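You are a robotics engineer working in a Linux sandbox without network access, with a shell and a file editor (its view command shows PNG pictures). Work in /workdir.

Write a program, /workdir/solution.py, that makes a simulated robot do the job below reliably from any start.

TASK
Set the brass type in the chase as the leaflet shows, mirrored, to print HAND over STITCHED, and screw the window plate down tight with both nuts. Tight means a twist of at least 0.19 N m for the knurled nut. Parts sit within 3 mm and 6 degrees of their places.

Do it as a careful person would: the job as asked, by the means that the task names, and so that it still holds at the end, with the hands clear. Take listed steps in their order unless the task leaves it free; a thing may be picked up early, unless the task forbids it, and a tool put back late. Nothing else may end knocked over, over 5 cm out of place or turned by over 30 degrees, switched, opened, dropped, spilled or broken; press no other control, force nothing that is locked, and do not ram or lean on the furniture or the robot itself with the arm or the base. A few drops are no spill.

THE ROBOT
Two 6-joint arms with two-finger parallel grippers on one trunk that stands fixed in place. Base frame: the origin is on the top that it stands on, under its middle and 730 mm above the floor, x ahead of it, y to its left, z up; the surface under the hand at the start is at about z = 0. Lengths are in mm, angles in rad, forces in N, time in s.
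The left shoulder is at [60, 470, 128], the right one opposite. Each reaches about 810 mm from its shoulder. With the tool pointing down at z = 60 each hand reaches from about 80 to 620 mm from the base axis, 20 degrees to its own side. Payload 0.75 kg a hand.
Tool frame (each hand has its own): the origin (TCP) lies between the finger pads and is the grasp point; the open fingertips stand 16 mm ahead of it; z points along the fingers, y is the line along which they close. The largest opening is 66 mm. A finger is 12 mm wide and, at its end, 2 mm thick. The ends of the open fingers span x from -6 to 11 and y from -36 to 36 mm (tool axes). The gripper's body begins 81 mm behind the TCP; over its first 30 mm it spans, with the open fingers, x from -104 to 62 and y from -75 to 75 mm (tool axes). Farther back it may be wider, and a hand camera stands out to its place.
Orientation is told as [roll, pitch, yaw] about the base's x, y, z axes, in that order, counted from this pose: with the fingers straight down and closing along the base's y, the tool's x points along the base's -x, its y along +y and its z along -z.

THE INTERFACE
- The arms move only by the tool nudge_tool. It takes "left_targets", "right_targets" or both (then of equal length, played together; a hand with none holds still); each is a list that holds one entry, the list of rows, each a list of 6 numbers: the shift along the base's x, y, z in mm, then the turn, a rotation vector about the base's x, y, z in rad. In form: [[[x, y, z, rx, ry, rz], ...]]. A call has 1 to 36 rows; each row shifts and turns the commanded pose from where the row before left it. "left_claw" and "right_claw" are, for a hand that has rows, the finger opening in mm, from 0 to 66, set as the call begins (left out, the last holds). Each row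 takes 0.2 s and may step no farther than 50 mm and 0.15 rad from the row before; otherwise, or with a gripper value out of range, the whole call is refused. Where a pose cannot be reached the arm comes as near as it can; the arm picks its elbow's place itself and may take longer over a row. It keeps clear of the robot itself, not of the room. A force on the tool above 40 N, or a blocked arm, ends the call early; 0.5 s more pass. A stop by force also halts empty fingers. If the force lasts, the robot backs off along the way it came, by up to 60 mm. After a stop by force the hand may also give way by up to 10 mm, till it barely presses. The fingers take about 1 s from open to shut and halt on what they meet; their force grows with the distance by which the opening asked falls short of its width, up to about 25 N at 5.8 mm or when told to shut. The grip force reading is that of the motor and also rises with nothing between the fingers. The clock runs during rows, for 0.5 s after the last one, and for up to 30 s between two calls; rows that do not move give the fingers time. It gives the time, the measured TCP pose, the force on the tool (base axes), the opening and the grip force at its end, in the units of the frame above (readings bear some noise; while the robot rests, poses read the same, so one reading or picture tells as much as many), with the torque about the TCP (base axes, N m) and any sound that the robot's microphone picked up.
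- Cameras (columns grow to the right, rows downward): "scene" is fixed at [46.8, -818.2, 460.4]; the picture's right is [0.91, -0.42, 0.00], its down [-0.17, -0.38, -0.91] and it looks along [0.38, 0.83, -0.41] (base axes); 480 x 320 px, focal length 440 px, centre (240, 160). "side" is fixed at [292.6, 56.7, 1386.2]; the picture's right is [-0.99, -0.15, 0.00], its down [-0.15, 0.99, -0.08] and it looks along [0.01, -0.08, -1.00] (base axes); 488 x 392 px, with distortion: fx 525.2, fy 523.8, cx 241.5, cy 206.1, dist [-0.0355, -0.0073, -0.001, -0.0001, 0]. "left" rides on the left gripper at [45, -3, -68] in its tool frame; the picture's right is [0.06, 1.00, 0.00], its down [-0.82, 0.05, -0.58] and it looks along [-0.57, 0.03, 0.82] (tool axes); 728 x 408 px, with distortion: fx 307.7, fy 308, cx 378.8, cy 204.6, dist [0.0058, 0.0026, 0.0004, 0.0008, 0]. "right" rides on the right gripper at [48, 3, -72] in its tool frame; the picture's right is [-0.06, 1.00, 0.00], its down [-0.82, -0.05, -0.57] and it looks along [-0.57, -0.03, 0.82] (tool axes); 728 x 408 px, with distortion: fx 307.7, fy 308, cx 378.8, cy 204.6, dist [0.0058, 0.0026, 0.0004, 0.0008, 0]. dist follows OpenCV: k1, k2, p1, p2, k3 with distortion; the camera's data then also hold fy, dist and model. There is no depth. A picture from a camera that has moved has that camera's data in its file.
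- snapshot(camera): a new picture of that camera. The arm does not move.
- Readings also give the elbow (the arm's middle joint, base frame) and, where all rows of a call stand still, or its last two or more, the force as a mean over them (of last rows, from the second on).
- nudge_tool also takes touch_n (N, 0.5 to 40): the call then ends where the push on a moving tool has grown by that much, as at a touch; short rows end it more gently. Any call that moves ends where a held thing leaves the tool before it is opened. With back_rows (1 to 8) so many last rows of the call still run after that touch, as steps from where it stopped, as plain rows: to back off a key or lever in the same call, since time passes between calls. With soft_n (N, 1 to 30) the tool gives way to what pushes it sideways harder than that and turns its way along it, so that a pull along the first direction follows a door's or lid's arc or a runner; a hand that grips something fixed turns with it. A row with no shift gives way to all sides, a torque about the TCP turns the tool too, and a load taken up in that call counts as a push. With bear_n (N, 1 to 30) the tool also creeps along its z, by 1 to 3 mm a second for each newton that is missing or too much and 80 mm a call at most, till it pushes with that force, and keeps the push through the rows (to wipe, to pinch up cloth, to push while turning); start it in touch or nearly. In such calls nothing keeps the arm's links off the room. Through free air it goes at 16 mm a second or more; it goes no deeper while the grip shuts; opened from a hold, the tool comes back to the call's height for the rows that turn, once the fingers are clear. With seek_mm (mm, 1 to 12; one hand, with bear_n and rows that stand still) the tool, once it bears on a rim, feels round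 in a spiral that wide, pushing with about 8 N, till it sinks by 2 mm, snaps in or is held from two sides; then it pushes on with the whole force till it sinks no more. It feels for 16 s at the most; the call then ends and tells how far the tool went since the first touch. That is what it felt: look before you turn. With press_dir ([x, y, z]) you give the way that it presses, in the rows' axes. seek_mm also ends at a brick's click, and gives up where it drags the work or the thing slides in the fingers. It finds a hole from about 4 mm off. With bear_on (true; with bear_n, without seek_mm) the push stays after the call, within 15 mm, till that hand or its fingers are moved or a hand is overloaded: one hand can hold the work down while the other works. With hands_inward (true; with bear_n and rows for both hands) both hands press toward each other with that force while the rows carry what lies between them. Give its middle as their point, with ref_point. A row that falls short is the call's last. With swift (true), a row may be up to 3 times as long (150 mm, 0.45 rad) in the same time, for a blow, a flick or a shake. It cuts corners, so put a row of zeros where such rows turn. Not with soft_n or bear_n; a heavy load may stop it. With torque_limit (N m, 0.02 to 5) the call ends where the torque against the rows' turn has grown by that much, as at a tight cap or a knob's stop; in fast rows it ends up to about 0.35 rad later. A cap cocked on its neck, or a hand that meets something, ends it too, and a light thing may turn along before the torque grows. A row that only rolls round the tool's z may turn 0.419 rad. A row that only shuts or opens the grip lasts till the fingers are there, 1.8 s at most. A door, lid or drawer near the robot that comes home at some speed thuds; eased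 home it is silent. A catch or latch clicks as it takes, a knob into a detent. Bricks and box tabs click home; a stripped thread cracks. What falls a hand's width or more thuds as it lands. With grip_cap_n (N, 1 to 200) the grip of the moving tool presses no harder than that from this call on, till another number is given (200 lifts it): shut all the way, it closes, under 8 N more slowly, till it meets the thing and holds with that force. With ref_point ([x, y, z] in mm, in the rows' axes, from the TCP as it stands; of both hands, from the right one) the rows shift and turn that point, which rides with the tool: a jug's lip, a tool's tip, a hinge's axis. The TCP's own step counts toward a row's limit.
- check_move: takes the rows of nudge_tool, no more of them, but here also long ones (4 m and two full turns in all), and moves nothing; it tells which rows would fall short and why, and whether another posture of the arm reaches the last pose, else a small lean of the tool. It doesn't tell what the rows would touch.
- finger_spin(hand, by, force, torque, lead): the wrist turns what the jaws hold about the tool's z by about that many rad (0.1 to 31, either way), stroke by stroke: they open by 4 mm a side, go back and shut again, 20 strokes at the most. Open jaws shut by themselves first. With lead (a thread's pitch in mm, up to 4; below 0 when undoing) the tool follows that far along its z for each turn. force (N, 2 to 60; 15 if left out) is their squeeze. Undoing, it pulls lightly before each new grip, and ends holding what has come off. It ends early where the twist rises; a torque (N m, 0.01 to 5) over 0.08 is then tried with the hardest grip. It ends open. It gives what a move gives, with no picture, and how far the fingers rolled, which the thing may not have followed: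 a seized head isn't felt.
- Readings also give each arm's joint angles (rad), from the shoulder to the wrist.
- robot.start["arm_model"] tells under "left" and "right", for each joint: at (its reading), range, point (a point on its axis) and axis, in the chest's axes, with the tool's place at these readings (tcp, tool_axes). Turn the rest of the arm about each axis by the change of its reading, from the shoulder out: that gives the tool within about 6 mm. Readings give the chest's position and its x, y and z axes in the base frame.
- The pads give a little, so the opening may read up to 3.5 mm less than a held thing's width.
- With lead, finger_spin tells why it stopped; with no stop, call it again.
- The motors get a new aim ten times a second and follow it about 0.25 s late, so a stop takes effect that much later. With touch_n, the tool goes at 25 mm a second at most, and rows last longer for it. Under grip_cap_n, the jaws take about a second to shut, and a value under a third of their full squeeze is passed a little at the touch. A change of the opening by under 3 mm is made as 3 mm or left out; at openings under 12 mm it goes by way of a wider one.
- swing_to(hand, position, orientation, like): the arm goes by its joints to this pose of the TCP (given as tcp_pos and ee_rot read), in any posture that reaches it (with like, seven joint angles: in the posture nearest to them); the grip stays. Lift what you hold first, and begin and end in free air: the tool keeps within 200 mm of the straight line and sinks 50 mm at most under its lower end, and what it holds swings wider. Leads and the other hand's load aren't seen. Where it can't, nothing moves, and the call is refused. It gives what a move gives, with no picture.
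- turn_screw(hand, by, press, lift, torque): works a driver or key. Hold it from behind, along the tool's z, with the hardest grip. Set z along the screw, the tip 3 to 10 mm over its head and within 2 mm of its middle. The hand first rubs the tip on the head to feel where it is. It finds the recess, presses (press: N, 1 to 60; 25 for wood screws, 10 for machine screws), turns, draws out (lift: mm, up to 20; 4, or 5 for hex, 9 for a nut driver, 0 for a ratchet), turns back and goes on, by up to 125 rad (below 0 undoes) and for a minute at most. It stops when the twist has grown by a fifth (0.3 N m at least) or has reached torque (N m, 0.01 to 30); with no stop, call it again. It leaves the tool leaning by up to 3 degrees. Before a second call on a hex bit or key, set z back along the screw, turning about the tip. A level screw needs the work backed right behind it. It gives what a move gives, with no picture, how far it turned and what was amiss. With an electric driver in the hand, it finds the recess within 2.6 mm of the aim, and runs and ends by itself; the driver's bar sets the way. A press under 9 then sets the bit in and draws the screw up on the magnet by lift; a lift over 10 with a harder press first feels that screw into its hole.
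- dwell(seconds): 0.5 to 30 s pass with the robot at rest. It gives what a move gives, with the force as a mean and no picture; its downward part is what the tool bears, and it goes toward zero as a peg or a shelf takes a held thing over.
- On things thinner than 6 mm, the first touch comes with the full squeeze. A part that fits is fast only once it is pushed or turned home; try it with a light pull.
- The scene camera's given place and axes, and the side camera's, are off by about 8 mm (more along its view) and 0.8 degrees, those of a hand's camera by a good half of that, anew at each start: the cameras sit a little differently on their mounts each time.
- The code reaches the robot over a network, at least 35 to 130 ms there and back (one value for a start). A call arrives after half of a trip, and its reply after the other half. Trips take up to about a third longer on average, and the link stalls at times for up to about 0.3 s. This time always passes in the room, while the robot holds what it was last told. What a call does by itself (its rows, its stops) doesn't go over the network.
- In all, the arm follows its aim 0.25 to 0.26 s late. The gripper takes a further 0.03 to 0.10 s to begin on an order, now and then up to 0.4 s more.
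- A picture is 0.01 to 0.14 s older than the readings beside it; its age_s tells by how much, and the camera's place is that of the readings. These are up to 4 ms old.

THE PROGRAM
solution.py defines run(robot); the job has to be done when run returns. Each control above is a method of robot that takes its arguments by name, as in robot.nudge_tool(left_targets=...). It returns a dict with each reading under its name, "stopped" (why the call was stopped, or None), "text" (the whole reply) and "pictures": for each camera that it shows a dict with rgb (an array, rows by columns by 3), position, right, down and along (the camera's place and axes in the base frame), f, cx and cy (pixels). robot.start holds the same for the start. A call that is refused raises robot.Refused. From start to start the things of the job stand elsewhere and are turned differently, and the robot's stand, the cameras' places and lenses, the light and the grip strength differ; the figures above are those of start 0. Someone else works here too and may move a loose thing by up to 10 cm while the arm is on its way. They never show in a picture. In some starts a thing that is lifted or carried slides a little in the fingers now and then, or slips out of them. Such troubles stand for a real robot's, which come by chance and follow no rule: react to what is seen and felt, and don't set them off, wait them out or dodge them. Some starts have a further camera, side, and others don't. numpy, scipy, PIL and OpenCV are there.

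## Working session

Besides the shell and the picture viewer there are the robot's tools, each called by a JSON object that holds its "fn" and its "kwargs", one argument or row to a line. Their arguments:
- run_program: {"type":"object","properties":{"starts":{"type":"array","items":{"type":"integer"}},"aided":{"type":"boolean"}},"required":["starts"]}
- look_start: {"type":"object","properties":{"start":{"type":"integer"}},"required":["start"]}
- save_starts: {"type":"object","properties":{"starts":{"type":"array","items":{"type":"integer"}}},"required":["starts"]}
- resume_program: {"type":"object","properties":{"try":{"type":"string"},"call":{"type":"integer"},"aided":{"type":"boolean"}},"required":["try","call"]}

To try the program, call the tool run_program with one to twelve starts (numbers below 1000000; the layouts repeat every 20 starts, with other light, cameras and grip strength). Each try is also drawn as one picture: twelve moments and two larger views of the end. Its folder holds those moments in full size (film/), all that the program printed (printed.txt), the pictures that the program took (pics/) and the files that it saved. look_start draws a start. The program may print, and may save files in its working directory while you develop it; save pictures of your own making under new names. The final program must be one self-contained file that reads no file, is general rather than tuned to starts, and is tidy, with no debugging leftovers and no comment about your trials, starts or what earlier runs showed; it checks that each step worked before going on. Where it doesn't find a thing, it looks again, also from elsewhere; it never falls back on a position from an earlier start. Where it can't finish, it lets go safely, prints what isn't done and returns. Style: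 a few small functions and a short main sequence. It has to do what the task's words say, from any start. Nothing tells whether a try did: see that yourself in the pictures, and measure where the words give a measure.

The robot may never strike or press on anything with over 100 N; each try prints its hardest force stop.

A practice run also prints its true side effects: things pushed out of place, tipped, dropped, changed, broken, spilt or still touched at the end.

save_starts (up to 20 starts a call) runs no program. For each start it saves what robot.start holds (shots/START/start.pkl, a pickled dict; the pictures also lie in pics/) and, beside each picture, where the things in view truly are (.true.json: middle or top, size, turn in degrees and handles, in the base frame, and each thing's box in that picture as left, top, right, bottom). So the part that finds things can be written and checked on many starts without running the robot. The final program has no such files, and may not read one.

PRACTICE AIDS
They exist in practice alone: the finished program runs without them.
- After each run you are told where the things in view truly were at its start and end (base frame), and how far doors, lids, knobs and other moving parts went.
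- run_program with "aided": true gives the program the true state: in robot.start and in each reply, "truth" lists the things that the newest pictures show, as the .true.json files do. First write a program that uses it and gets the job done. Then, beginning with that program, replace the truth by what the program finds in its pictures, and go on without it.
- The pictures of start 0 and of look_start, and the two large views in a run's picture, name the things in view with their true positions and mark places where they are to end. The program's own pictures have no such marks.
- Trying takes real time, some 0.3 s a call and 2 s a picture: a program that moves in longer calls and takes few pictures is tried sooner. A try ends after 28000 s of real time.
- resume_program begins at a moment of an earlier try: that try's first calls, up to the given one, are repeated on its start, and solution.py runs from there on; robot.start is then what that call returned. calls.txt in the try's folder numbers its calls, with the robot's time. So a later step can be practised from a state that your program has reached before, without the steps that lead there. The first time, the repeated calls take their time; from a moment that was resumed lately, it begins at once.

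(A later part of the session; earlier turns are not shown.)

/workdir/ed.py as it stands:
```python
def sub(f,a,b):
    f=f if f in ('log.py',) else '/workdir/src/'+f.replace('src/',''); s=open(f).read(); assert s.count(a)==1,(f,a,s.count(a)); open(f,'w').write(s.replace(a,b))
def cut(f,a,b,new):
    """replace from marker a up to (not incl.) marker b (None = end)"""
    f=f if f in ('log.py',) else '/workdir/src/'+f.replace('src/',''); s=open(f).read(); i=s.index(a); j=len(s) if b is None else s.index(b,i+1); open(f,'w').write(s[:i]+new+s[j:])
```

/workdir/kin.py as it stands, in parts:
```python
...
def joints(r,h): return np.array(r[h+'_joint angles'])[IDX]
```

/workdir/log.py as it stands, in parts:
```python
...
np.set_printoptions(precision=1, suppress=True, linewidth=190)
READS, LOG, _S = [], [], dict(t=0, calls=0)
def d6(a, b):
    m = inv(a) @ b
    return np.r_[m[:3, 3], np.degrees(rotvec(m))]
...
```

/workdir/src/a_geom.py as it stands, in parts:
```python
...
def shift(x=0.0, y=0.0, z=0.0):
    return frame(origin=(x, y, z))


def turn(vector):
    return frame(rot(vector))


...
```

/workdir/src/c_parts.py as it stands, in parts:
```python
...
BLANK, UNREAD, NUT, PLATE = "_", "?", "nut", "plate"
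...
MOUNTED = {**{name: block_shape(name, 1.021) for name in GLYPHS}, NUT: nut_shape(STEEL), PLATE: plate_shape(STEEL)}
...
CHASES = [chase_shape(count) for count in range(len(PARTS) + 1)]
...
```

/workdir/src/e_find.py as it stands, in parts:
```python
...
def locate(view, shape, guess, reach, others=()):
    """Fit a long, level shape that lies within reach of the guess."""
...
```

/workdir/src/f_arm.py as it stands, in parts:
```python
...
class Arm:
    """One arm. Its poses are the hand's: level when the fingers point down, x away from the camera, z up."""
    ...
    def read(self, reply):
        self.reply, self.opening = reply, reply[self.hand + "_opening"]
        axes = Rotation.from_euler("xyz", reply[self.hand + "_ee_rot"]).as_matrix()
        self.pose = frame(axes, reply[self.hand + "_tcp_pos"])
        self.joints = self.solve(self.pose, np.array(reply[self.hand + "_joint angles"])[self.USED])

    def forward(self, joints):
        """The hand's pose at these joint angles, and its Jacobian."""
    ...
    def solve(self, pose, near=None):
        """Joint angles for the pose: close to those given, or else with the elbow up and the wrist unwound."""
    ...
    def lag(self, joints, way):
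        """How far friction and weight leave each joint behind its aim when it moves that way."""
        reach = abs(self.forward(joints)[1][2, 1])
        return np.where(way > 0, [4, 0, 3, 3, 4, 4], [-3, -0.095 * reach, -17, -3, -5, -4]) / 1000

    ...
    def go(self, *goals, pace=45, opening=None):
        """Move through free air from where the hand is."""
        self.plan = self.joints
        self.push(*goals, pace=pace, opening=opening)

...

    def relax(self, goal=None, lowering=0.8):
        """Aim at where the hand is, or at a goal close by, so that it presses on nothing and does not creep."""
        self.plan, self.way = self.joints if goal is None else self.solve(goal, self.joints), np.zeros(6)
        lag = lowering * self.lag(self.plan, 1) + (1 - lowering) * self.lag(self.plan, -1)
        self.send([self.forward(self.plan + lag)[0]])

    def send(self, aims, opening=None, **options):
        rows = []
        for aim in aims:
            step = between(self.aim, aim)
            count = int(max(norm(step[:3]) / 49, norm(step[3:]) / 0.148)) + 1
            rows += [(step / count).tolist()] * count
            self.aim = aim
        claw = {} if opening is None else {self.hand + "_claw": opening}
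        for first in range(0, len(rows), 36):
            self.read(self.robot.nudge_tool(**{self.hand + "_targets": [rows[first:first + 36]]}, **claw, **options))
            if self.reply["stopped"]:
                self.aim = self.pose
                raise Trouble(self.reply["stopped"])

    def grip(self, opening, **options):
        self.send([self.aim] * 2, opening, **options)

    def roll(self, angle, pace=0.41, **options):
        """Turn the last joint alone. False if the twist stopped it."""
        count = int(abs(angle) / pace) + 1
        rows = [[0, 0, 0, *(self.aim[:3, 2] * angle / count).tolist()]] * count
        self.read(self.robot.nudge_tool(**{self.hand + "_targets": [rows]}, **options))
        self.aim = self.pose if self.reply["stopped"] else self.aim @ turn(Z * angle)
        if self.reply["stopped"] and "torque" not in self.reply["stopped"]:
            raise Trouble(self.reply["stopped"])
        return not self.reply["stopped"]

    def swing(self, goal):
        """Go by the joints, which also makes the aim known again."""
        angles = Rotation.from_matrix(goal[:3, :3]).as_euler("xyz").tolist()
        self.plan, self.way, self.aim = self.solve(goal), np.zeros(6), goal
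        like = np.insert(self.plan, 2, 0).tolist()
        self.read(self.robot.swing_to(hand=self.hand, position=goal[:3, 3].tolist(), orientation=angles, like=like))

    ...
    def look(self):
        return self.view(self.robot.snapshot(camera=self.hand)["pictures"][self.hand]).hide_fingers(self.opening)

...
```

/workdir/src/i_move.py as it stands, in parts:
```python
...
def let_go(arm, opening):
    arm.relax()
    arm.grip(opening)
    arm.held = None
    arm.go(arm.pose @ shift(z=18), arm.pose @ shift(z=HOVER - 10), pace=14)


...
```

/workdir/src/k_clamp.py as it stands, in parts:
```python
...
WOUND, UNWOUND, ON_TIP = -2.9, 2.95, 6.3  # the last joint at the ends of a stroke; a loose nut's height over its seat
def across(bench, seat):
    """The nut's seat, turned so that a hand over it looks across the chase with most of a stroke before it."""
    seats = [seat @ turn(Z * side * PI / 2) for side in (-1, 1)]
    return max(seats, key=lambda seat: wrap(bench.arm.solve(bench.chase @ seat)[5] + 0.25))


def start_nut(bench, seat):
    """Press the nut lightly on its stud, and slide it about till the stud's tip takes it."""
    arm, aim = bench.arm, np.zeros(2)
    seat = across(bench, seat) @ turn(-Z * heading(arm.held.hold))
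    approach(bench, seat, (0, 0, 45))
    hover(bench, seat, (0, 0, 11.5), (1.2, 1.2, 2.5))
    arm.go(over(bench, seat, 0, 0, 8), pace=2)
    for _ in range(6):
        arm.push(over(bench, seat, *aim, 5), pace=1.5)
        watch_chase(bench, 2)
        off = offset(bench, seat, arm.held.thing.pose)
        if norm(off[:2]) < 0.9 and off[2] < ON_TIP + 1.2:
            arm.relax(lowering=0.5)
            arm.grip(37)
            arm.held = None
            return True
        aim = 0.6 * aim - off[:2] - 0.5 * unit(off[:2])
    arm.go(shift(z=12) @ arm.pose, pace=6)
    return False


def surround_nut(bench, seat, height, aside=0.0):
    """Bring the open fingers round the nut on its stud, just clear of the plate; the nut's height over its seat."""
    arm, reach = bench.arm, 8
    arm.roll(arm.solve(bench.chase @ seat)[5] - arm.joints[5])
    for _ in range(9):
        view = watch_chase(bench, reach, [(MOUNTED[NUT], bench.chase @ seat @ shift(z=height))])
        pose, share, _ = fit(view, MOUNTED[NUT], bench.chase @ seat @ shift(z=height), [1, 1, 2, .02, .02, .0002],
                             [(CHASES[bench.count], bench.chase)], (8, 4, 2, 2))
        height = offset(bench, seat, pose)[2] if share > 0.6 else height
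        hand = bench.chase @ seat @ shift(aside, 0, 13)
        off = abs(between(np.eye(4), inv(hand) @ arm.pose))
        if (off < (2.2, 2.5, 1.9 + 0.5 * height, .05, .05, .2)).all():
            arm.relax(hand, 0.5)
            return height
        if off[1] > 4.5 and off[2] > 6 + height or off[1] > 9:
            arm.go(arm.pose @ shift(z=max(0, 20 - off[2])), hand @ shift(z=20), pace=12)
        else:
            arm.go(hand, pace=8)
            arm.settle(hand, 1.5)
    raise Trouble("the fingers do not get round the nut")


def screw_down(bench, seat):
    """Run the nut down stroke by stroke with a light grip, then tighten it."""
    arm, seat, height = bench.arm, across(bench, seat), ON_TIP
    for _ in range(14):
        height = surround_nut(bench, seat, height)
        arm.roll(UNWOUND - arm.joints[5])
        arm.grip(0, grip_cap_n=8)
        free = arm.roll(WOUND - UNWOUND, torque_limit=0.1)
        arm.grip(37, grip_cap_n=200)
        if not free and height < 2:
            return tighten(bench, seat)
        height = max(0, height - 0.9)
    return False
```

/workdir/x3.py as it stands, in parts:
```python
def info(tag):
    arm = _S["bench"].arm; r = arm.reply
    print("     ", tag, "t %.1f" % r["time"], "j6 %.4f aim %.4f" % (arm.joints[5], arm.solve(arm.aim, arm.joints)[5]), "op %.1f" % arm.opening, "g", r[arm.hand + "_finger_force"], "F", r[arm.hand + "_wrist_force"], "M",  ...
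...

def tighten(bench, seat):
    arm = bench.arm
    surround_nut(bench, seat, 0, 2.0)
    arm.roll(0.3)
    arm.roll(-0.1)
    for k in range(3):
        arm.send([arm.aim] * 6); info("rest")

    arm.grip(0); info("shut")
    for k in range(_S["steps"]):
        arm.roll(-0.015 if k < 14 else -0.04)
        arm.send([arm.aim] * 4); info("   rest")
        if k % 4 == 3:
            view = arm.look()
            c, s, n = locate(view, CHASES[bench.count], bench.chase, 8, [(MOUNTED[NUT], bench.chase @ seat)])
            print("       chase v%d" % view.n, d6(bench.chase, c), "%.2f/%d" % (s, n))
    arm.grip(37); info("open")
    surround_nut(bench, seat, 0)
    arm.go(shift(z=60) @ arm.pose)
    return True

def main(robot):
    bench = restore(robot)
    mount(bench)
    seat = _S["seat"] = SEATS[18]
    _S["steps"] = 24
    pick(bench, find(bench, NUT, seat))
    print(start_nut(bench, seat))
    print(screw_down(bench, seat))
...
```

View /workdir/view/a.png

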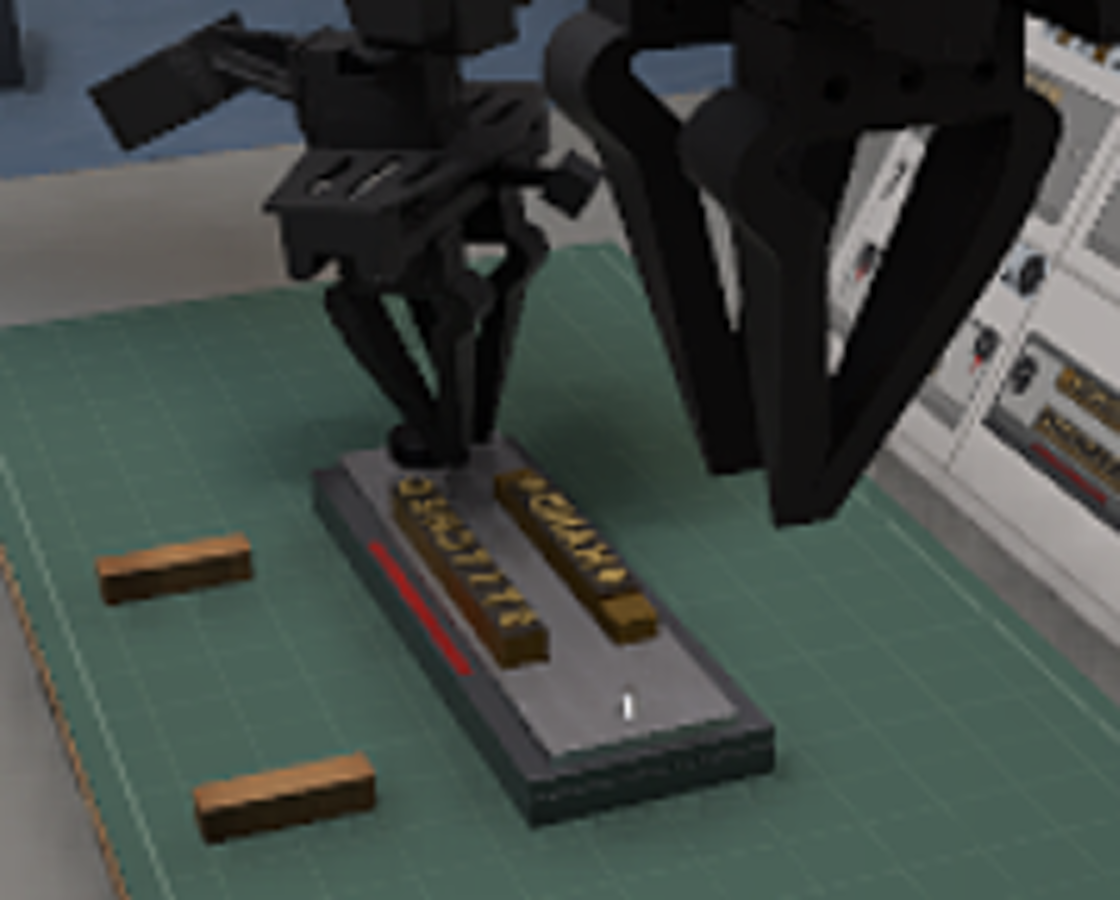

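```bash
cd /workdir; cat > /tmp/e.py <<'E'
from ed import *
cut('f_arm.py','    def relax','    def send','''    def rest(self, joints, lowering=0.5):
        """The aim that leaves the joints at these angles, with no urge to creep."""
        return self.forward(joints + lowering * self.lag(joints, 1) + (1 - lowering) * self.lag(joints, -1))[0]

    def relax(self, goal=None, lowering=0.5):
        """Aim at where the hand is, or at a goal close by, so that it presses on nothing."""
        self.plan, self.way = self.joints if goal is None else self.solve(goal, self.joints), np.zeros(6)
        self.send([self.rest(self.plan, lowering)])

''')
cut('f_arm.py','    def roll','    def swing','''    def roll(self, angle, pace=0.41, **options):
        """Turn the last joint alone; why it was stopped, if it was."""
        count = int(abs(angle) / pace) + 1
        rows = [[0, 0, 0, *(self.aim[:3, 2] * angle / count).tolist()]] * count
        self.read(self.robot.nudge_tool(**{self.hand + "_targets": [rows]}, **options))
        self.aim, stopped = self.aim @ turn(Z * angle), self.reply["stopped"]
        if stopped:
            self.swing(self.rest(self.joints), self.joints)
        return stopped or ""

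''')
sub('f_arm.py','''    def swing(self, goal):''','''    def swing(self, goal, near=None):''')
sub('f_arm.py','''= self.solve(goal), np.zeros(6), goal''','''= self.solve(goal, near), np.zeros(6), goal''')
sub('i_move.py','''    arm.relax()
    arm.grip(opening)''','''    arm.relax(lowering=0.8)
    arm.grip(opening)''')
sub('k_clamp.py','arm.relax(lowering=0.5)','arm.relax()')
sub('k_clamp.py','arm.relax(hand, 0.5)','arm.relax(hand)')
cut('k_clamp.py','def screw_down',None,'''def screw_down(bench, seat):
    """Run the nut down stroke by stroke with a light grip, then tighten it."""
    arm, seat, height = bench.arm, across(bench, seat), ON_TIP
    for _ in range(14):
        height = surround_nut(bench, seat, height)
        if height < 2.2:
            return tighten(bench, seat, height)
        arm.roll(UNWOUND - arm.joints[5])
        arm.grip(0, grip_cap_n=8)
        arm.roll(WOUND - UNWOUND, torque_limit=0.1)
        arm.grip(37, grip_cap_n=200)
        height -= 0.7
    return False
''')
sub('x3.py' if 0 else 'log.py','READS, LOG, _S','READS,  LOG, _S')
s=open('x3.py').read()
i=s.index('def tighten'); j=s.index('def main')
s=s[:i]+'''def tighten(bench, seat, height):
    arm = bench.arm
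    for _ in range(8):
        height = surround_nut(bench, seat, height, 2.0)
        arm.grip(0); info("shut")
        stopped = arm.roll(-2.6, 0.075, torque_limit=0.12)
        print("STOP", stopped)
        arm.grip(37); info("open")
        if "torque" in stopped: break
    surround_nut(bench, seat, height, 2.0)
    arm.roll(0.1)
    arm.roll(-0.1)
    for k in range(2):
        arm.send([arm.aim] * 3); info("rest")
    arm.grip(0); info("shut")
    for k in range(22):
        if arm.roll(-0.015 if k < 12 else -0.03): break
        arm.send([arm.aim] * 2); info("   rest")
        if k % 4 == 1:
            view = arm.look()
            c, s, n = locate(view, CHASES[bench.count], bench.chase, 8, [(MOUNTED[NUT], bench.chase @ seat)])
            print("       chase v%d" % view.n, d6(bench.chase, c), "%.2f/%d" % (s, n))
    arm.relax()
    arm.grip(37); info("open")
    surround_nut(bench, seat, 0)
    arm.go(shift(z=60) @ arm.pose)
    return True

'''+s[j:]
s+='''_swing = Arm.swing
def _sw(self, goal, near=None):
    if near is not None: info("stopped")
    _swing(self, goal, near)
Arm.swing = _sw
'''
open('x3.py','w').write(s)
E
PYTHONPATH=. python3 /tmp/e.py; ./build.sh log.py res.py x3.py
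```

```text
1628 solution.py
```

{"fn": "resume_program", "kwargs": {
  "try": "011_start3",
  "call": 519,
  "aided": true
}}

```text
start 3: the program ran to its end; ended at 886 s after 200 calls; force stops 0; side effects: none; picture: runs/023_start3/film.png
truly, at the start (base frame, mm): type chase middle [302.0, -2.0, 29.0], turned -90.0 degrees; letter a block middle [299.0, 296.0, 27.0], turned 116.0 degrees; letter c block middle [242.0, 278.0, 27.0], turned -12.0 degrees; letter d block middle [426.0, 1.0, 27.0], turned -55.0 degrees; letter d block middle [387.0, 212.0, 27.0], turned -133.0 degrees; letter e block middle [366.0, 253.0, 27.0], turned -3.0 degrees; letter h block middle [386.0, 319.0, 27.0], turned -171.0 degrees; letter h block middle [428.0, 80.0, 27.0], turned -45.0 degrees; letter i block middle [433.0, 123.0, 27.0], turned -24.0 degrees; letter n block middle [412.0, -208.0, 27.0], turned -90.0 degrees; letter s block middle [244.0, -184.0, 27.0], turned -154.0 degrees; letter t block middle [284.0, -278.0, 27.0], turned 159.0 degrees; letter t block middle [432.0, -313.0, 27.0], turned 18.0 degrees; blank spacing block middle [376.0, -15.0, 25.0], turned 118.0 degrees; blank spacing block middle [425.0, -124.0, 25.0], turned 63.0 degrees; lozenge block middle [383.0, -305.0, 27.0], turned -128.0 degrees
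truly, at the end (base frame, mm): type chase middle [308.0, -39.0, 29.0], turned -92.0 degrees; letter a block middle [325.0, -47.0, 37.0], turned -92.0 degrees; letter c block middle [290.0, -31.0, 37.0], turned -92.0 degrees; letter d block middle [326.0, -17.0, 37.0], turned -92.0 degrees; letter d block middle [291.0, 14.0, 37.0], turned -92.0 degrees; letter e block middle [291.0, -1.0, 37.0], turned -92.0 degrees; letter h block middle [290.0, -16.0, 37.0], turned 88.0 degrees; letter h block middle [324.0, -62.0, 37.0], turned -92.0 degrees; letter i block middle [289.0, -61.0, 37.0], turned -92.0 degrees; letter n block middle [326.0, -32.0, 37.0], turned -92.0 degrees; letter s block middle [288.0, -91.0, 37.0], turned 88.0 degrees; letter t block middle [288.0, -76.0, 37.0], turned -92.0 degrees; letter t block middle [289.0, -46.0, 37.0], turned -92.0 degrees; blank spacing block middle [323.0, -92.0, 35.0], turned -92.0 degrees; lozenge block middle [327.0, -3.0, 37.0], turned 88.0 degrees; lozenge block middle [324.0, -77.0, 37.0], turned -92.0 degrees
 None []
      roll -0.03 t 869.1 j6 0.6022 aim 0.5789 op 24.0 g 33.1 F [0.0, -2.5, -1.2] M [0.06, -0.09, 0.39] pos [310.7  61.9  56.3] | None []
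         rest t 870.1 j6 0.5951 aim 0.5789 op 24.0 g 32.9 F [-0.2, -1.4, -1.1] M [0.13, -0.14, 0.28] pos [310.7  61.9  56.3] | None []
      roll -0.03 t 871.0 j6 0.5830 aim 0.5489 op 24.0 g 33.0 F [-0.3, -0.1, -0.6] M [-0.08, -0.08, 0.39] pos [310.7  61.8  56.4] | None []
         rest t 872.1 j6 0.5780 aim 0.5489 op 24.0 g 33.9 F [-1.3, 0.2, -0.1] M [-0.15, 0.01, 0.33] pos [310.7  61.8  56.4] | None []
       chase v40 [ 0.4  0.2 -1.4 -0.3  0.8  0.1] 0.80/210
      roll -0.03 t 873.2 j6 0.5545 aim 0.5190 op 24.0 g 33.0 F [1.9, -2.6, 5.4] M [0.26, 0.08, 0.38] pos [310.4  61.6  56.2] | None []
         rest t 874.3 j6 0.5492 aim 0.5190 op 24.0 g 33.3 F [-0.1, -0.7, 0.0] M [-0.11, -0.01, 0.39] pos [310.4  61.7  56.3] | None []
      roll -0.03 t 875.1 j6 0.5197 aim 0.4890 op 24.1 g 33.0 F [1.1, -2.6, 3.1] M [0.15, 0.15, 0.41] pos [310.4  61.6  56.3] | None []
         rest t 876.2 j6 0.5130 aim 0.4890 op 24.1 g 32.4 F [1.4, -3.3, 3.0] M [0.31, 0.03, 0.38] pos [310.4  61.6  56.3] | None []
      roll -0.03 t 877.0 j6 0.4980 aim 0.4590 op 24.1 g 32.6 F [-0.6, -0.6, 0.0] M [-0.1, -0.08, 0.45] pos [310.3  61.6  56.3] | None []
         rest t 878.1 j6 0.4918 aim 0.4590 op 24.1 g 33.1 F [-0.7, -0.4, -0.7] M [-0.11, -0.05, 0.4] pos [310.3  61.6  56.3] | None []
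      roll -0.03 t 879.1 j6 0.4599 aim 0.4290 op 24.3 g 33.3 F [2.6, -4.4, 2.2] M [0.19, 0.06, 0.36] pos [310.3  61.5  56.3] | None []
         rest t 880.2 j6 0.4504 aim 0.4290 op 24.3 g 33.1 F [1.7, -5.3, 2.3] M [0.27, -0.05, 0.28] pos [310.3  61.5  56.3] | None []
       chase v41 [ 0.3  0.1 -1.6 -1.9  1.5  0.2] 0.82/145
      relax t 881.3 j6 0.4495 aim 0.4504 op 24.3 g 33.3 F [1.6, -1.6, 2.6] M [0.21, -0.01, 0.09] pos [310.2  61.5  56.2] | None []
      open t 882.6 j6 0.4491 aim 0.4504 op 37.2 g 0.0 F [0.9, -1.6, -0.7] M [0.11, 0.02, -0.01] pos [310.5  61.1  56.2] | None []
      roll 0.46 t 883.7 j6 0.8977 aim 0.9122 op 37.2 g 0.1 F [-1.5, 1.6, -0.7] M [-0.06, -0.11, 0.0] pos [310.3  61.1  56.2] | None []
    v42 None q 0.00 0.75/319 C [303.1 -38.2  40.2 -92.6] F [-2  2 -1]
      relax t 884.8 j6 0.9142 aim 0.9200 op 37.4 g 0.2 F [3.5, -4.8, 3.5] M [0.01, 0.1, -0.07] pos [310.   62.3  55.4] | None []
   NUT v42 h 0.0 -> 0.9 fit [-0.5 -0.2  0.9  0.2  0.6  0. ] q 0.90/124 hand [ 1.7 -0.6 11.2 -0.2  0.  -0.1]
True
END t=886 calls 150 views 43 real 644 cpu 14
```

```bash
cd /workdir; cut -c1-235 runs/023*/printed.txt | sed -n '16,135p' | grep -v "^      relax"
```

```text
  sight v13 nut [157 206  26   3] 1.02 -> nut [154 207  23   3] 0.98
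  pick left cost 0.04 direct 1 lean None op 40 hold [ 1.5 -0.  12.9  0.   0.  -0. ]
   held v17 op 23.6 off [-1.3 -0.1  0.1  0.1  0.2 -0.2]
    v18 [ 0.2  4.  37.9 -1.3  0.3 89.2] q 0.47 0.86/418 C [293.   -5.8  39.8 -91.4] F [-3  4 -2]
    v19 [ 1.7 -1.8 11.7 -0.4  0.6 89.7] q 0.75 0.74/364 C [295.6  -4.3  39.  -90.9] F [0 0 1]
    v20 [ 0.2 -0.1 10.7 -0.1  0.4 90.3] q 0.76 0.74/329 C [295.9  -4.   39.2 -90.9] F [ 3 -5  0]
    v21 [-0.3  0.1  5.  -0.2  0.2 90.5] q 0.84 0.73/303 C [296.   -3.5  39.  -90.9] F [-1  0  8]
True
      roll -0.00 t 705.3 j6 0.9368 aim 0.9364 op 36.7 g 0.0 F [0.2, -0.5, -0.4] M [0.05, 0.02, 0.01] pos [299.7  98.3  63.6] | None []
    v22 None q 0.00 0.73/316 C [295.7  -3.   39.7 -91.1] F [0 0 0]
    v23 None q 0.00 0.76/317 C [296.9  -2.8  38.8 -90.8] F [0 0 2]
   NUT v23 h 6.3 -> 6.8 fit [-0.4 -0.2  6.8  0.1  0.5  0. ] q 0.88/112 hand [-0.1  0.5 11.8 -0.1  0.2 -0.4]
      roll 2.04 t 709.5 j6 2.9326 aim 2.9614 op 36.0 g 0.1 F [0.4, 10.9, -0.4] M [0.18, 0.09, -0.21] pos [303.6 106.   55.1] | None []
      roll -5.85 t 716.6 j6 -2.8784 aim -2.8882 op 0.0 g 24.0 F [0.4, 2.5, -0.8] M [0.01, -0.04, -0.01] pos [301.5  99.5  56.7] | None []
      roll 3.81 t 720.8 j6 0.8932 aim 0.9177 op 36.2 g 0.0 F [-6.1, 4.2, 2.9] M [-0.12, -0.16, -0.2] pos [296.1  98.   57. ] | None []
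    v24 None q 0.00 0.72/149 C [302.7 -39.7  42.  -92.3] F [-6  4  3]
    v25 None q 0.00 0.77/347 C [301.3 -39.9  39.6 -92.8] F [-2  4 -1]
    v26 None q 0.00 0.77/334 C [302.1 -38.3  40.5 -92.8] F [ 3 -5 -1]
   NUT v26 h 6.1 -> 6.8 fit [-0.3 -0.4  6.8  0.5  0.7  0.1] q 0.91/117 hand [ 0.9 -0.9 13.   0.1 -0.  -0. ]
      roll 2.03 t 729.2 j6 2.9378 aim 2.9505 op 37.1 g 0.1 F [1.4, -2.8, -0.6] M [0.06, 0.07, -0.01] pos [308.8  62.4  56.5] | None []
      roll -5.85 t 736.4 j6 -2.8934 aim -2.8993 op 24.5 g 5.9 F [-1.3, 1.5, -0.1] M [-0.07, -0.08, 0.04] pos [308.3  62.4  56.4] | None []
      roll 3.81 t 740.3 j6 0.9010 aim 0.9130 op 37.4 g 0.0 F [-0.6, 2.0, -2.4] M [-0.07, -0.06, -0.02] pos [308.5  62.5  56.9] | None []
    v27 None q 0.00 0.78/333 C [302.9 -38.5  39.7 -92.5] F [-1  2 -2]
   NUT v27 h 6.1 -> 5.7 fit [-0.4 -0.3  5.7  0.4  0.6  0.1] q 0.91/115 hand [-0.1  0.7 14.2 -0.   0.1 -0.3]
      roll 2.03 t 743.1 j6 2.9379 aim 2.9580 op 37.4 g 0.0 F [0.4, 0.2, 0.4] M [0.12, 0.04, 0.0] pos [308.3  62.9  58.3] | None []
      roll -5.85 t 750.4 j6 -2.8757 aim -2.8917 op 24.3 g 8.8 F [-1.2, 1.5, 0.1] M [-0.1, -0.01, 0.05] pos [308.5  62.3  58.4] | None []
      roll 3.81 t 754.3 j6 0.9025 aim 0.9194 op 37.2 g 0.0 F [-0.3, 0.5, -0.5] M [-0.05, -0.09, 0.0] pos [308.5  62.   57.9] | None []
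    v28 None q 0.00 0.77/337 C [303.4 -38.5  39.8 -92.3] F [0 0 0]
   NUT v28 h 5.0 -> 4.8 fit [-0.4 -0.2  4.8  0.4  0.6  0.1] q 0.86/109 hand [ 0.2 -0.7 14.  -0.4 -0.1 -0.6]
      roll 2.03 t 757.2 j6 2.9469 aim 2.9613 op 37.2 g 0.1 F [0.1, -1.4, -0.4] M [0.03, 0.01, 0.01] pos [308.2  62.9  57.9] | None []
      roll -5.85 t 764.1 j6 -2.8846 aim -2.8884 op 24.5 g 5.9 F [0.7, -0.6, 0.8] M [0.11, 0.07, 0.03] pos [308.3  62.3  58.9] | None []
      roll 3.81 t 768.1 j6 0.9060 aim 0.9216 op 37.6 g 0.0 F [0.6, -0.3, -0.1] M [0.01, -0.05, -0.02] pos [308.8  62.   59. ] | None []
    v29 None q 0.00 0.77/338 C [302.8 -38.6  39.8 -92.5] F [1 0 0]
   NUT v29 h 4.1 -> 3.9 fit [-0.4 -0.3  3.9  0.5  0.6  0.1] q 0.91/116 hand [ 0.7 -0.8 15.2 -0.4 -0.3 -0.6]
      roll 2.04 t 770.9 j6 2.9434 aim 2.9605 op 37.6 g 0.0 F [-0.2, -0.2, 0.3] M [0.15, 0.01, -0.03] pos [308.3  62.4  59.1] | None []
      roll -5.85 t 776.8 j6 -2.8755 aim -2.8892 op 24.5 g 5.8 F [0.4, -0.2, 2.9] M [0.09, 0.08, -0.03] pos [308.4  62.3  59.7] | None []
      roll 3.81 t 780.7 j6 0.9088 aim 0.9198 op 37.6 g 0.1 F [1.8, -2.7, 0.6] M [0.1, 0.11, -0.02] pos [308.8  61.3  59.7] | None []
    v30 None q 0.00 0.75/338 C [303.2 -38.9  40.2 -92.5] F [ 2 -3  1]
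   NUT v30 h 3.2 -> 3.1 fit [-0.4 -0.3  3.1  0.5  0.7  0.1] q 0.89/116 hand [ 0.8 -1.4 14.9 -0.5 -0.1 -0.3]
      roll 2.04 t 783.7 j6 2.9420 aim 2.9594 op 37.6 g 0.0 F [-0.6, 1.3, -0.4] M [-0.02, -0.05, -0.01] pos [309.5  62.2  59.3] | None []
      roll -5.85 t 791.0 j6 -2.8775 aim -2.8903 op 24.5 g 5.5 F [-3.4, 2.7, -0.2] M [-0.13, -0.02, 0.04] pos [308.5  62.3  59.1] | None []
      roll 3.81 t 794.9 j6 0.9091 aim 0.9195 op 37.6 g 0.1 F [1.4, -0.6, 0.6] M [0.1, 0.07, -0.01] pos [308.9  61.8  58.9] | None []
    v31 None q 0.00 0.76/331 C [302.9 -38.4  39.9 -92.5] F [ 1 -1  1]
   NUT v31 h 2.4 -> 2.2 fit [-0.5 -0.2  2.2  0.3  0.6  0.1] q 0.89/117 hand [ 0.8 -1.2 14.8 -0.3 -0.3 -0.3]
      roll 2.03 t 797.7 j6 2.9447 aim 2.9548 op 37.6 g 0.0 F [-0.6, 1.6, -1.1] M [-0.08, 0.0, 0.02] pos [309.3  62.5  58.7] | None []
      roll -5.85 t 804.8 j6 -2.8843 aim -2.8949 op 24.5 g 5.2 F [-0.5, 0.7, 0.3] M [0.05, 0.03, 0.02] pos [307.9  62.6  58.6] | None []
      roll 3.82 t 808.7 j6 0.9105 aim 0.9210 op 37.6 g 0.1 F [1.1, -1.7, 1.8] M [0.08, 0.11, 0.03] pos [308.8  61.6  59.1] | None []
    v32 None q 0.00 0.75/330 C [303.  -38.5  39.9 -92.6] F [ 1 -2  2]
   NUT v32 h 1.5 -> 1.3 fit [-0.5 -0.2  1.3  0.4  0.6  0.1] q 0.86/115 hand [ 0.6 -1.3 15.  -0.4 -0.2 -0.2]
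      roll 0.00 t 810.8 j6 0.9185 aim 0.9235 op 37.6 g 0.0 F [1.6, -1.3, 0.5] M [0.06, 0.1, 0.01] pos [308.9  61.6  58.9] | None []
    v33 None q 0.00 0.76/327 C [302.5 -38.4  39.9 -92.8] F [ 2 -1  0]
   NUT v33 h 1.3 -> 1.3 fit [-0.5 -0.2  1.3  0.5  0.6  0.1] q 0.87/118 hand [ 1.1 -1.1 14.9 -0.4 -0.3  0.2]
      shut t 813.2 j6 0.9188 aim 0.9141 op 23.8 g 33.4 F [-3.2, 3.7, 0.5] M [-0.14, -0.11, 0.01] pos [309.4  62.7  59.2] | None []
      stopped t 824.2 j6 -1.5207 aim -1.6847 op 23.8 g 33.2 F [-0.3, 0.7, 1.5] M [0.1, -0.04, -0.14] pos [307.3  61.9  59.1] | stopped in row 34 (left hand): the torque grew by the amount asked; the commanded pose is now the measured o
      roll -2.60 t 825.1 j6 -1.5188 aim -1.5207 op 23.8 g 32.9 F [1.3, -2.4, 0.1] M [0.09, 0.06, -0.03] pos [307.4  61.9  59.1] | None []
STOP stopped in row 34 (left hand): the torque grew by the amount asked; the commanded pose is now the measured one
      open t 826.3 j6 -1.5186 aim -1.5207 op 36.7 g 0.0 F [0.7, -1.7, 1.0] M [0.06, 0.07, -0.01] pos [307.3  61.9  59.2] | None []
      roll 2.44 t 828.2 j6 0.8985 aim 0.9133 op 36.7 g 0.0 F [0.0, -0.5, -0.6] M [0.01, 0.02, 0.02] pos [307.1  61.4  59.3] | None []
    v34 None q 0.00 0.76/345 C [302.9 -38.6  40.  -92.6] F [ 0  0 -1]
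    v35 None q 0.00 0.76/299 C [302.5 -38.3  40.4 -92.9] F [-4  5  1]
   NUT v35 h 1.3 -> 0.9 fit [-0.5 -0.3  0.9  0.4  0.5  0. ] q 0.88/119 hand [ 2.9 -1.3 11.4  0.2 -0.1  0.1]
      roll 0.10 t 831.6 j6 1.0056 aim 1.0087 op 36.7 g 0.0 F [0.8, -1.6, -0.6] M [-0.04, -0.02, 0.01] pos [310.6  61.6  55.8] | None []
      roll -0.10 t 832.4 j6 0.9173 aim 0.9088 op 36.7 g 0.1 F [0.3, 0.4, 0.3] M [-0.06, 0.02, 0.02] pos [310.7  61.6  55.9] | None []
      rest t 833.7 j6 0.9158 aim 0.9088 op 36.7 g 0.1 F [0.0, -0.6, -1.0] M [-0.05, 0.01, 0.03] pos [310.7  61.6  56. ] | None []
      rest t 835.0 j6 0.9158 aim 0.9088 op 36.7 g 0.1 F [0.1, -1.6, -0.6] M [-0.05, -0.03, 0.0] pos [310.8  61.5  56.2] | None []
      shut t 836.4 j6 0.9104 aim 0.9088 op 24.1 g 33.1 F [0.1, -1.7, -0.1] M [0.22, -0.11, 0.05] pos [311.   62.3  56.1] | None []
      roll -0.01 t 837.3 j6 0.9023 aim 0.8938 op 24.1 g 32.9 F [2.3, -2.7, -0.4] M [0.27, -0.06, 0.11] pos [311.   62.3  56.1] | None []
         rest t 838.4 j6 0.9008 aim 0.8938 op 24.1 g 33.0 F [1.1, -2.0, 0.8] M [-0.02, -0.02, 0.07] pos [311.   62.3  56.1] | None []
      roll -0.01 t 839.2 j6 0.8943 aim 0.8788 op 24.1 g 33.1 F [0.6, -2.5, -0.1] M [-0.04, 0.06, 0.13] pos [310.9  62.3  56.1] | None []
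         rest t 840.2 j6 0.8943 aim 0.8788 op 24.1 g 32.4 F [0.2, -1.9, -0.8] M [-0.04, 0.0, 0.06] pos [310.9  62.3  56.1] | None []
       chase v36 [ 0.   0.3 -0.3  0.2  0.1  0.1] 0.76/301
      roll -0.01 t 841.4 j6 0.8803 aim 0.8638 op 24.1 g 33.1 F [0.7, -3.1, 4.7] M [0.23, 0.16, 0.09] pos [310.9  62.2  56.1] | None []
         rest t 842.4 j6 0.8782 aim 0.8638 op 24.1 g 32.8 F [2.7, -3.0, 2.5] M [0.17, 0.14, 0.11] pos [310.9  62.2  56.1] | None []
      roll -0.01 t 843.3 j6 0.8641 aim 0.8488 op 24.1 g 32.8 F [1.2, -0.4, 0.0] M [-0.01, 0.0, 0.13] pos [310.9  62.2  56.1] | None []
         rest t 844.4 j6 0.8609 aim 0.8488 op 24.1 g 32.8 F [0.4, -0.9, 0.3] M [-0.02, -0.03, 0.07] pos [310.9  62.2  56.2] | None []
      roll -0.01 t 845.2 j6 0.8466 aim 0.8338 op 24.1 g 33.1 F [1.4, -2.8, 0.3] M [0.02, 0.0, 0.13] pos [310.9  62.2  56.2] | None []
         rest t 846.3 j6 0.8446 aim 0.8338 op 24.1 g 32.6 F [-1.3, -2.3, -0.4] M [-0.06, 0.03, 0.12] pos [310.9  62.2  56.2] | None []
      roll -0.01 t 847.2 j6 0.8271 aim 0.8188 op 24.1 g 33.0 F [2.1, -3.9, 0.1] M [0.06, 0.0, 0.12] pos [310.9  62.2  56.2] | None []
         rest t 848.2 j6 0.8261 aim 0.8188 op 24.1 g 33.3 F [0.5, -2.9, 0.3] M [0.04, 0.01, 0.1] pos [310.9  62.2  56.2] | None []
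       chase v37 [ 0.1  0.5 -0.1  0.2 -0.   0.1] 0.76/298
      roll -0.01 t 849.4 j6 0.8200 aim 0.8038 op 24.1 g 33.0 F [3.1, -5.2, 0.7] M [0.07, 0.07, 0.12] pos [310.9  62.2  56.2] | None []
         rest t 850.4 j6 0.8148 aim 0.8038 op 24.1 g 32.9 F [2.8, -5.2, 0.6] M [0.07, 0.04, 0.1] pos [310.9  62.2  56.2] | None []
      roll -0.01 t 851.2 j6 0.8011 aim 0.7888 op 24.1 g 32.8 F [3.3, -5.6, 0.3] M [0.07, 0.09, 0.14] pos [310.9  62.1  56.2] | None []
         rest t 852.3 j6 0.7972 aim 0.7888 op 24.1 g 32.6 F [3.4, -5.6, 0.2] M [0.08, 0.09, 0.11] pos [310.9  62.2  56.2] | None []
      roll -0.01 t 853.2 j6 0.7855 aim 0.7738 op 24.0 g 32.8 F [3.0, -4.6, 0.6] M [0.06, 0.08, 0.17] pos [310.9  62.1  56.2] | None []
         rest t 854.3 j6 0.7835 aim 0.7738 op 24.0 g 32.8 F [2.7, -4.2, -0.4] M [0.11, 0.08, 0.13] pos [310.9  62.1  56.2] | None []
      roll -0.01 t 855.2 j6 0.7706 aim 0.7588 op 24.0 g 33.5 F [3.2, -4.0, -0.2] M [0.04, 0.09, 0.18] pos [310.9  62.1  56.2] | None []
         rest t 856.2 j6 0.7685 aim 0.7588 op 24.0 g 33.5 F [3.1, -4.1, -0.2] M [0.04, 0.08, 0.11] pos [310.9  62.1  56.2] | None []
       chase v38 [ 0.3  0.5 -0.2  0.1 -0.   0.1] 0.73/273
      roll -0.01 t 857.4 j6 0.7583 aim 0.7438 op 24.0 g 32.9 F [1.8, -4.7, 0.4] M [0.04, 0.08, 0.15] pos [310.9  62.1  56.2] | None []
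         rest t 858.4 j6 0.7540 aim 0.7438 op 24.0 g 32.6 F [2.7, -3.5, -0.9] M [0.11, 0.1, 0.16] pos [310.9  62.1  56.3] | None []
      roll -0.01 t 859.3 j6 0.7429 aim 0.7289 op 24.0 g 33.1 F [2.4, -3.8, -0.7] M [0.06, 0.08, 0.2] pos [310.8  62.1  56.3] | None []
         rest t 860.3 j6 0.7423 aim 0.7289 op 24.0 g 33.1 F [3.3, -3.7, -0.8] M [0.25, -0.02, 0.15] pos [310.8  62.1  56.3] | None []
      roll -0.03 t 861.2 j6 0.7218 aim 0.6989 op 24.0 g 32.9 F [0.6, -1.3, -0.3] M [-0.08, 0.04, 0.26] pos [310.8  62.1  56.3] | None []
         rest t 862.3 j6 0.7184 aim 0.6989 op 24.0 g 32.5 F [0.7, -0.6, -0.4] M [-0.18, 0.03, 0.21] pos [310.8  62.1  56.3] | None []
      roll -0.03 t 863.1 j6 0.6813 aim 0.6689 op 24.0 g 32.9 F [0.7, -1.6, 0.5] M [0.01, -0.02, 0.24] pos [310.8  62.   56.3] | None []
         rest t 864.1 j6 0.6772 aim 0.6689 op 24.0 g 33.4 F [-0.2, -0.8, 0.2] M [-0.11, -0.01, 0.2] pos [310.8  62.   56.3] | None []
       chase v39 [ 0.1  0.4 -1.5 -0.2  0.8  0.2] 0.71/251
      roll -0.03 t 865.3 j6 0.6671 aim 0.6389 op 24.0 g 33.3 F [-1.1, 0.1, -1.3] M [-0.19, -0.02, 0.31] pos [310.8  62.   56.3] | None []
         rest t 866.3 j6 0.6601 aim 0.6389 op 24.0 g 33.1 F [-0.7, -0.2, -1.9] M [-0.17, 0.02, 0.3] pos [310.7  62.   56.3] | None []
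      roll -0.03 t 867.2 j6 0.6332 aim 0.6089 op 24.0 g 33.1 F [0.8, -2.8, 1.7] M [0.15, 0.19, 0.3] pos [310.7  61.9  56.3] | None []
         rest t 868.2 j6 0.6267 aim 0.6089 op 24.0 g 33.2 F [2.3, -3.3, 1.3] M [0.08, 0.19, 0.26] pos [310.7  61.9  56.3] | None []
      roll -0.03 t 869.1 j6 0.6022 aim 0.5789 op 24.0 g 33.1 F [0.0, -2.5, -1.2] M [0.06, -0.09, 0.39] pos [310.7  61.9  56.3] | None []
         rest t 870.1 j6 0.5951 aim 0.5789 op 24.0 g 32.9 F [-0.2, -1.4, -1.1] M [0.13, -0.14, 0.28] pos [310.7  61.9  56.3] | None []
      roll -0.03 t 871.0 j6 0.5830 aim 0.5489 op 24.0 g 33.0 F [-0.3, -0.1, -0.6] M [-0.08, -0.08, 0.39] pos [310.7  61.8  56.4] | None []
         rest t 872.1 j6 0.5780 aim 0.5489 op 24.0 g 33.9 F [-1.3, 0.2, -0.1] M [-0.15, 0.01, 0.33] pos [310.7  61.8  56.4] | None []
       chase v40 [ 0.4  0.2 -1.4 -0.3  0.8  0.1] 0.80/210
      roll -0.03 t 873.2 j6 0.5545 aim 0.5190 op 24.0 g 33.0 F [1.9, -2.6, 5.4] M [0.26, 0.08, 0.38] pos [310.4  61.6  56.2] | None []
         rest t 874.3 j6 0.5492 aim 0.5190 op 24.0 g 33.3 F [-0.1, -0.7, 0.0] M [-0.11, -0.01, 0.39] pos [310.4  61.7  56.3] | None []
```

```bash
cd /workdir
python3 - <<'E'
import glob,cv2,numpy as np,json
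ims=[]
for s in range(20):
    f=glob.glob(f'shots/{s}/pics/*scene.png'); t=json.load(open(glob.glob(f'shots/{s}/pics/*scene.true.json')[0]))
    t=t['things'] if isinstance(t,dict) else t
    c=[x for x in t if 'chase' in x['name']]
    im=cv2.imread(f[0])[20:300,60:460]; txt=str(s)+' '+(str({k:v for k,v in c[0].items() if k in('middle',)}.get('middle')) if c else '')
    cv2.putText(im,txt,(3,14),0,0.5,(0,255,255),1); ims.append(im)
cv2.imwrite('view/a.png',np.vstack([np.hstack(ims[i:i+4]) for i in range(0,20,4)]))
E
```

```text
(no output)
```

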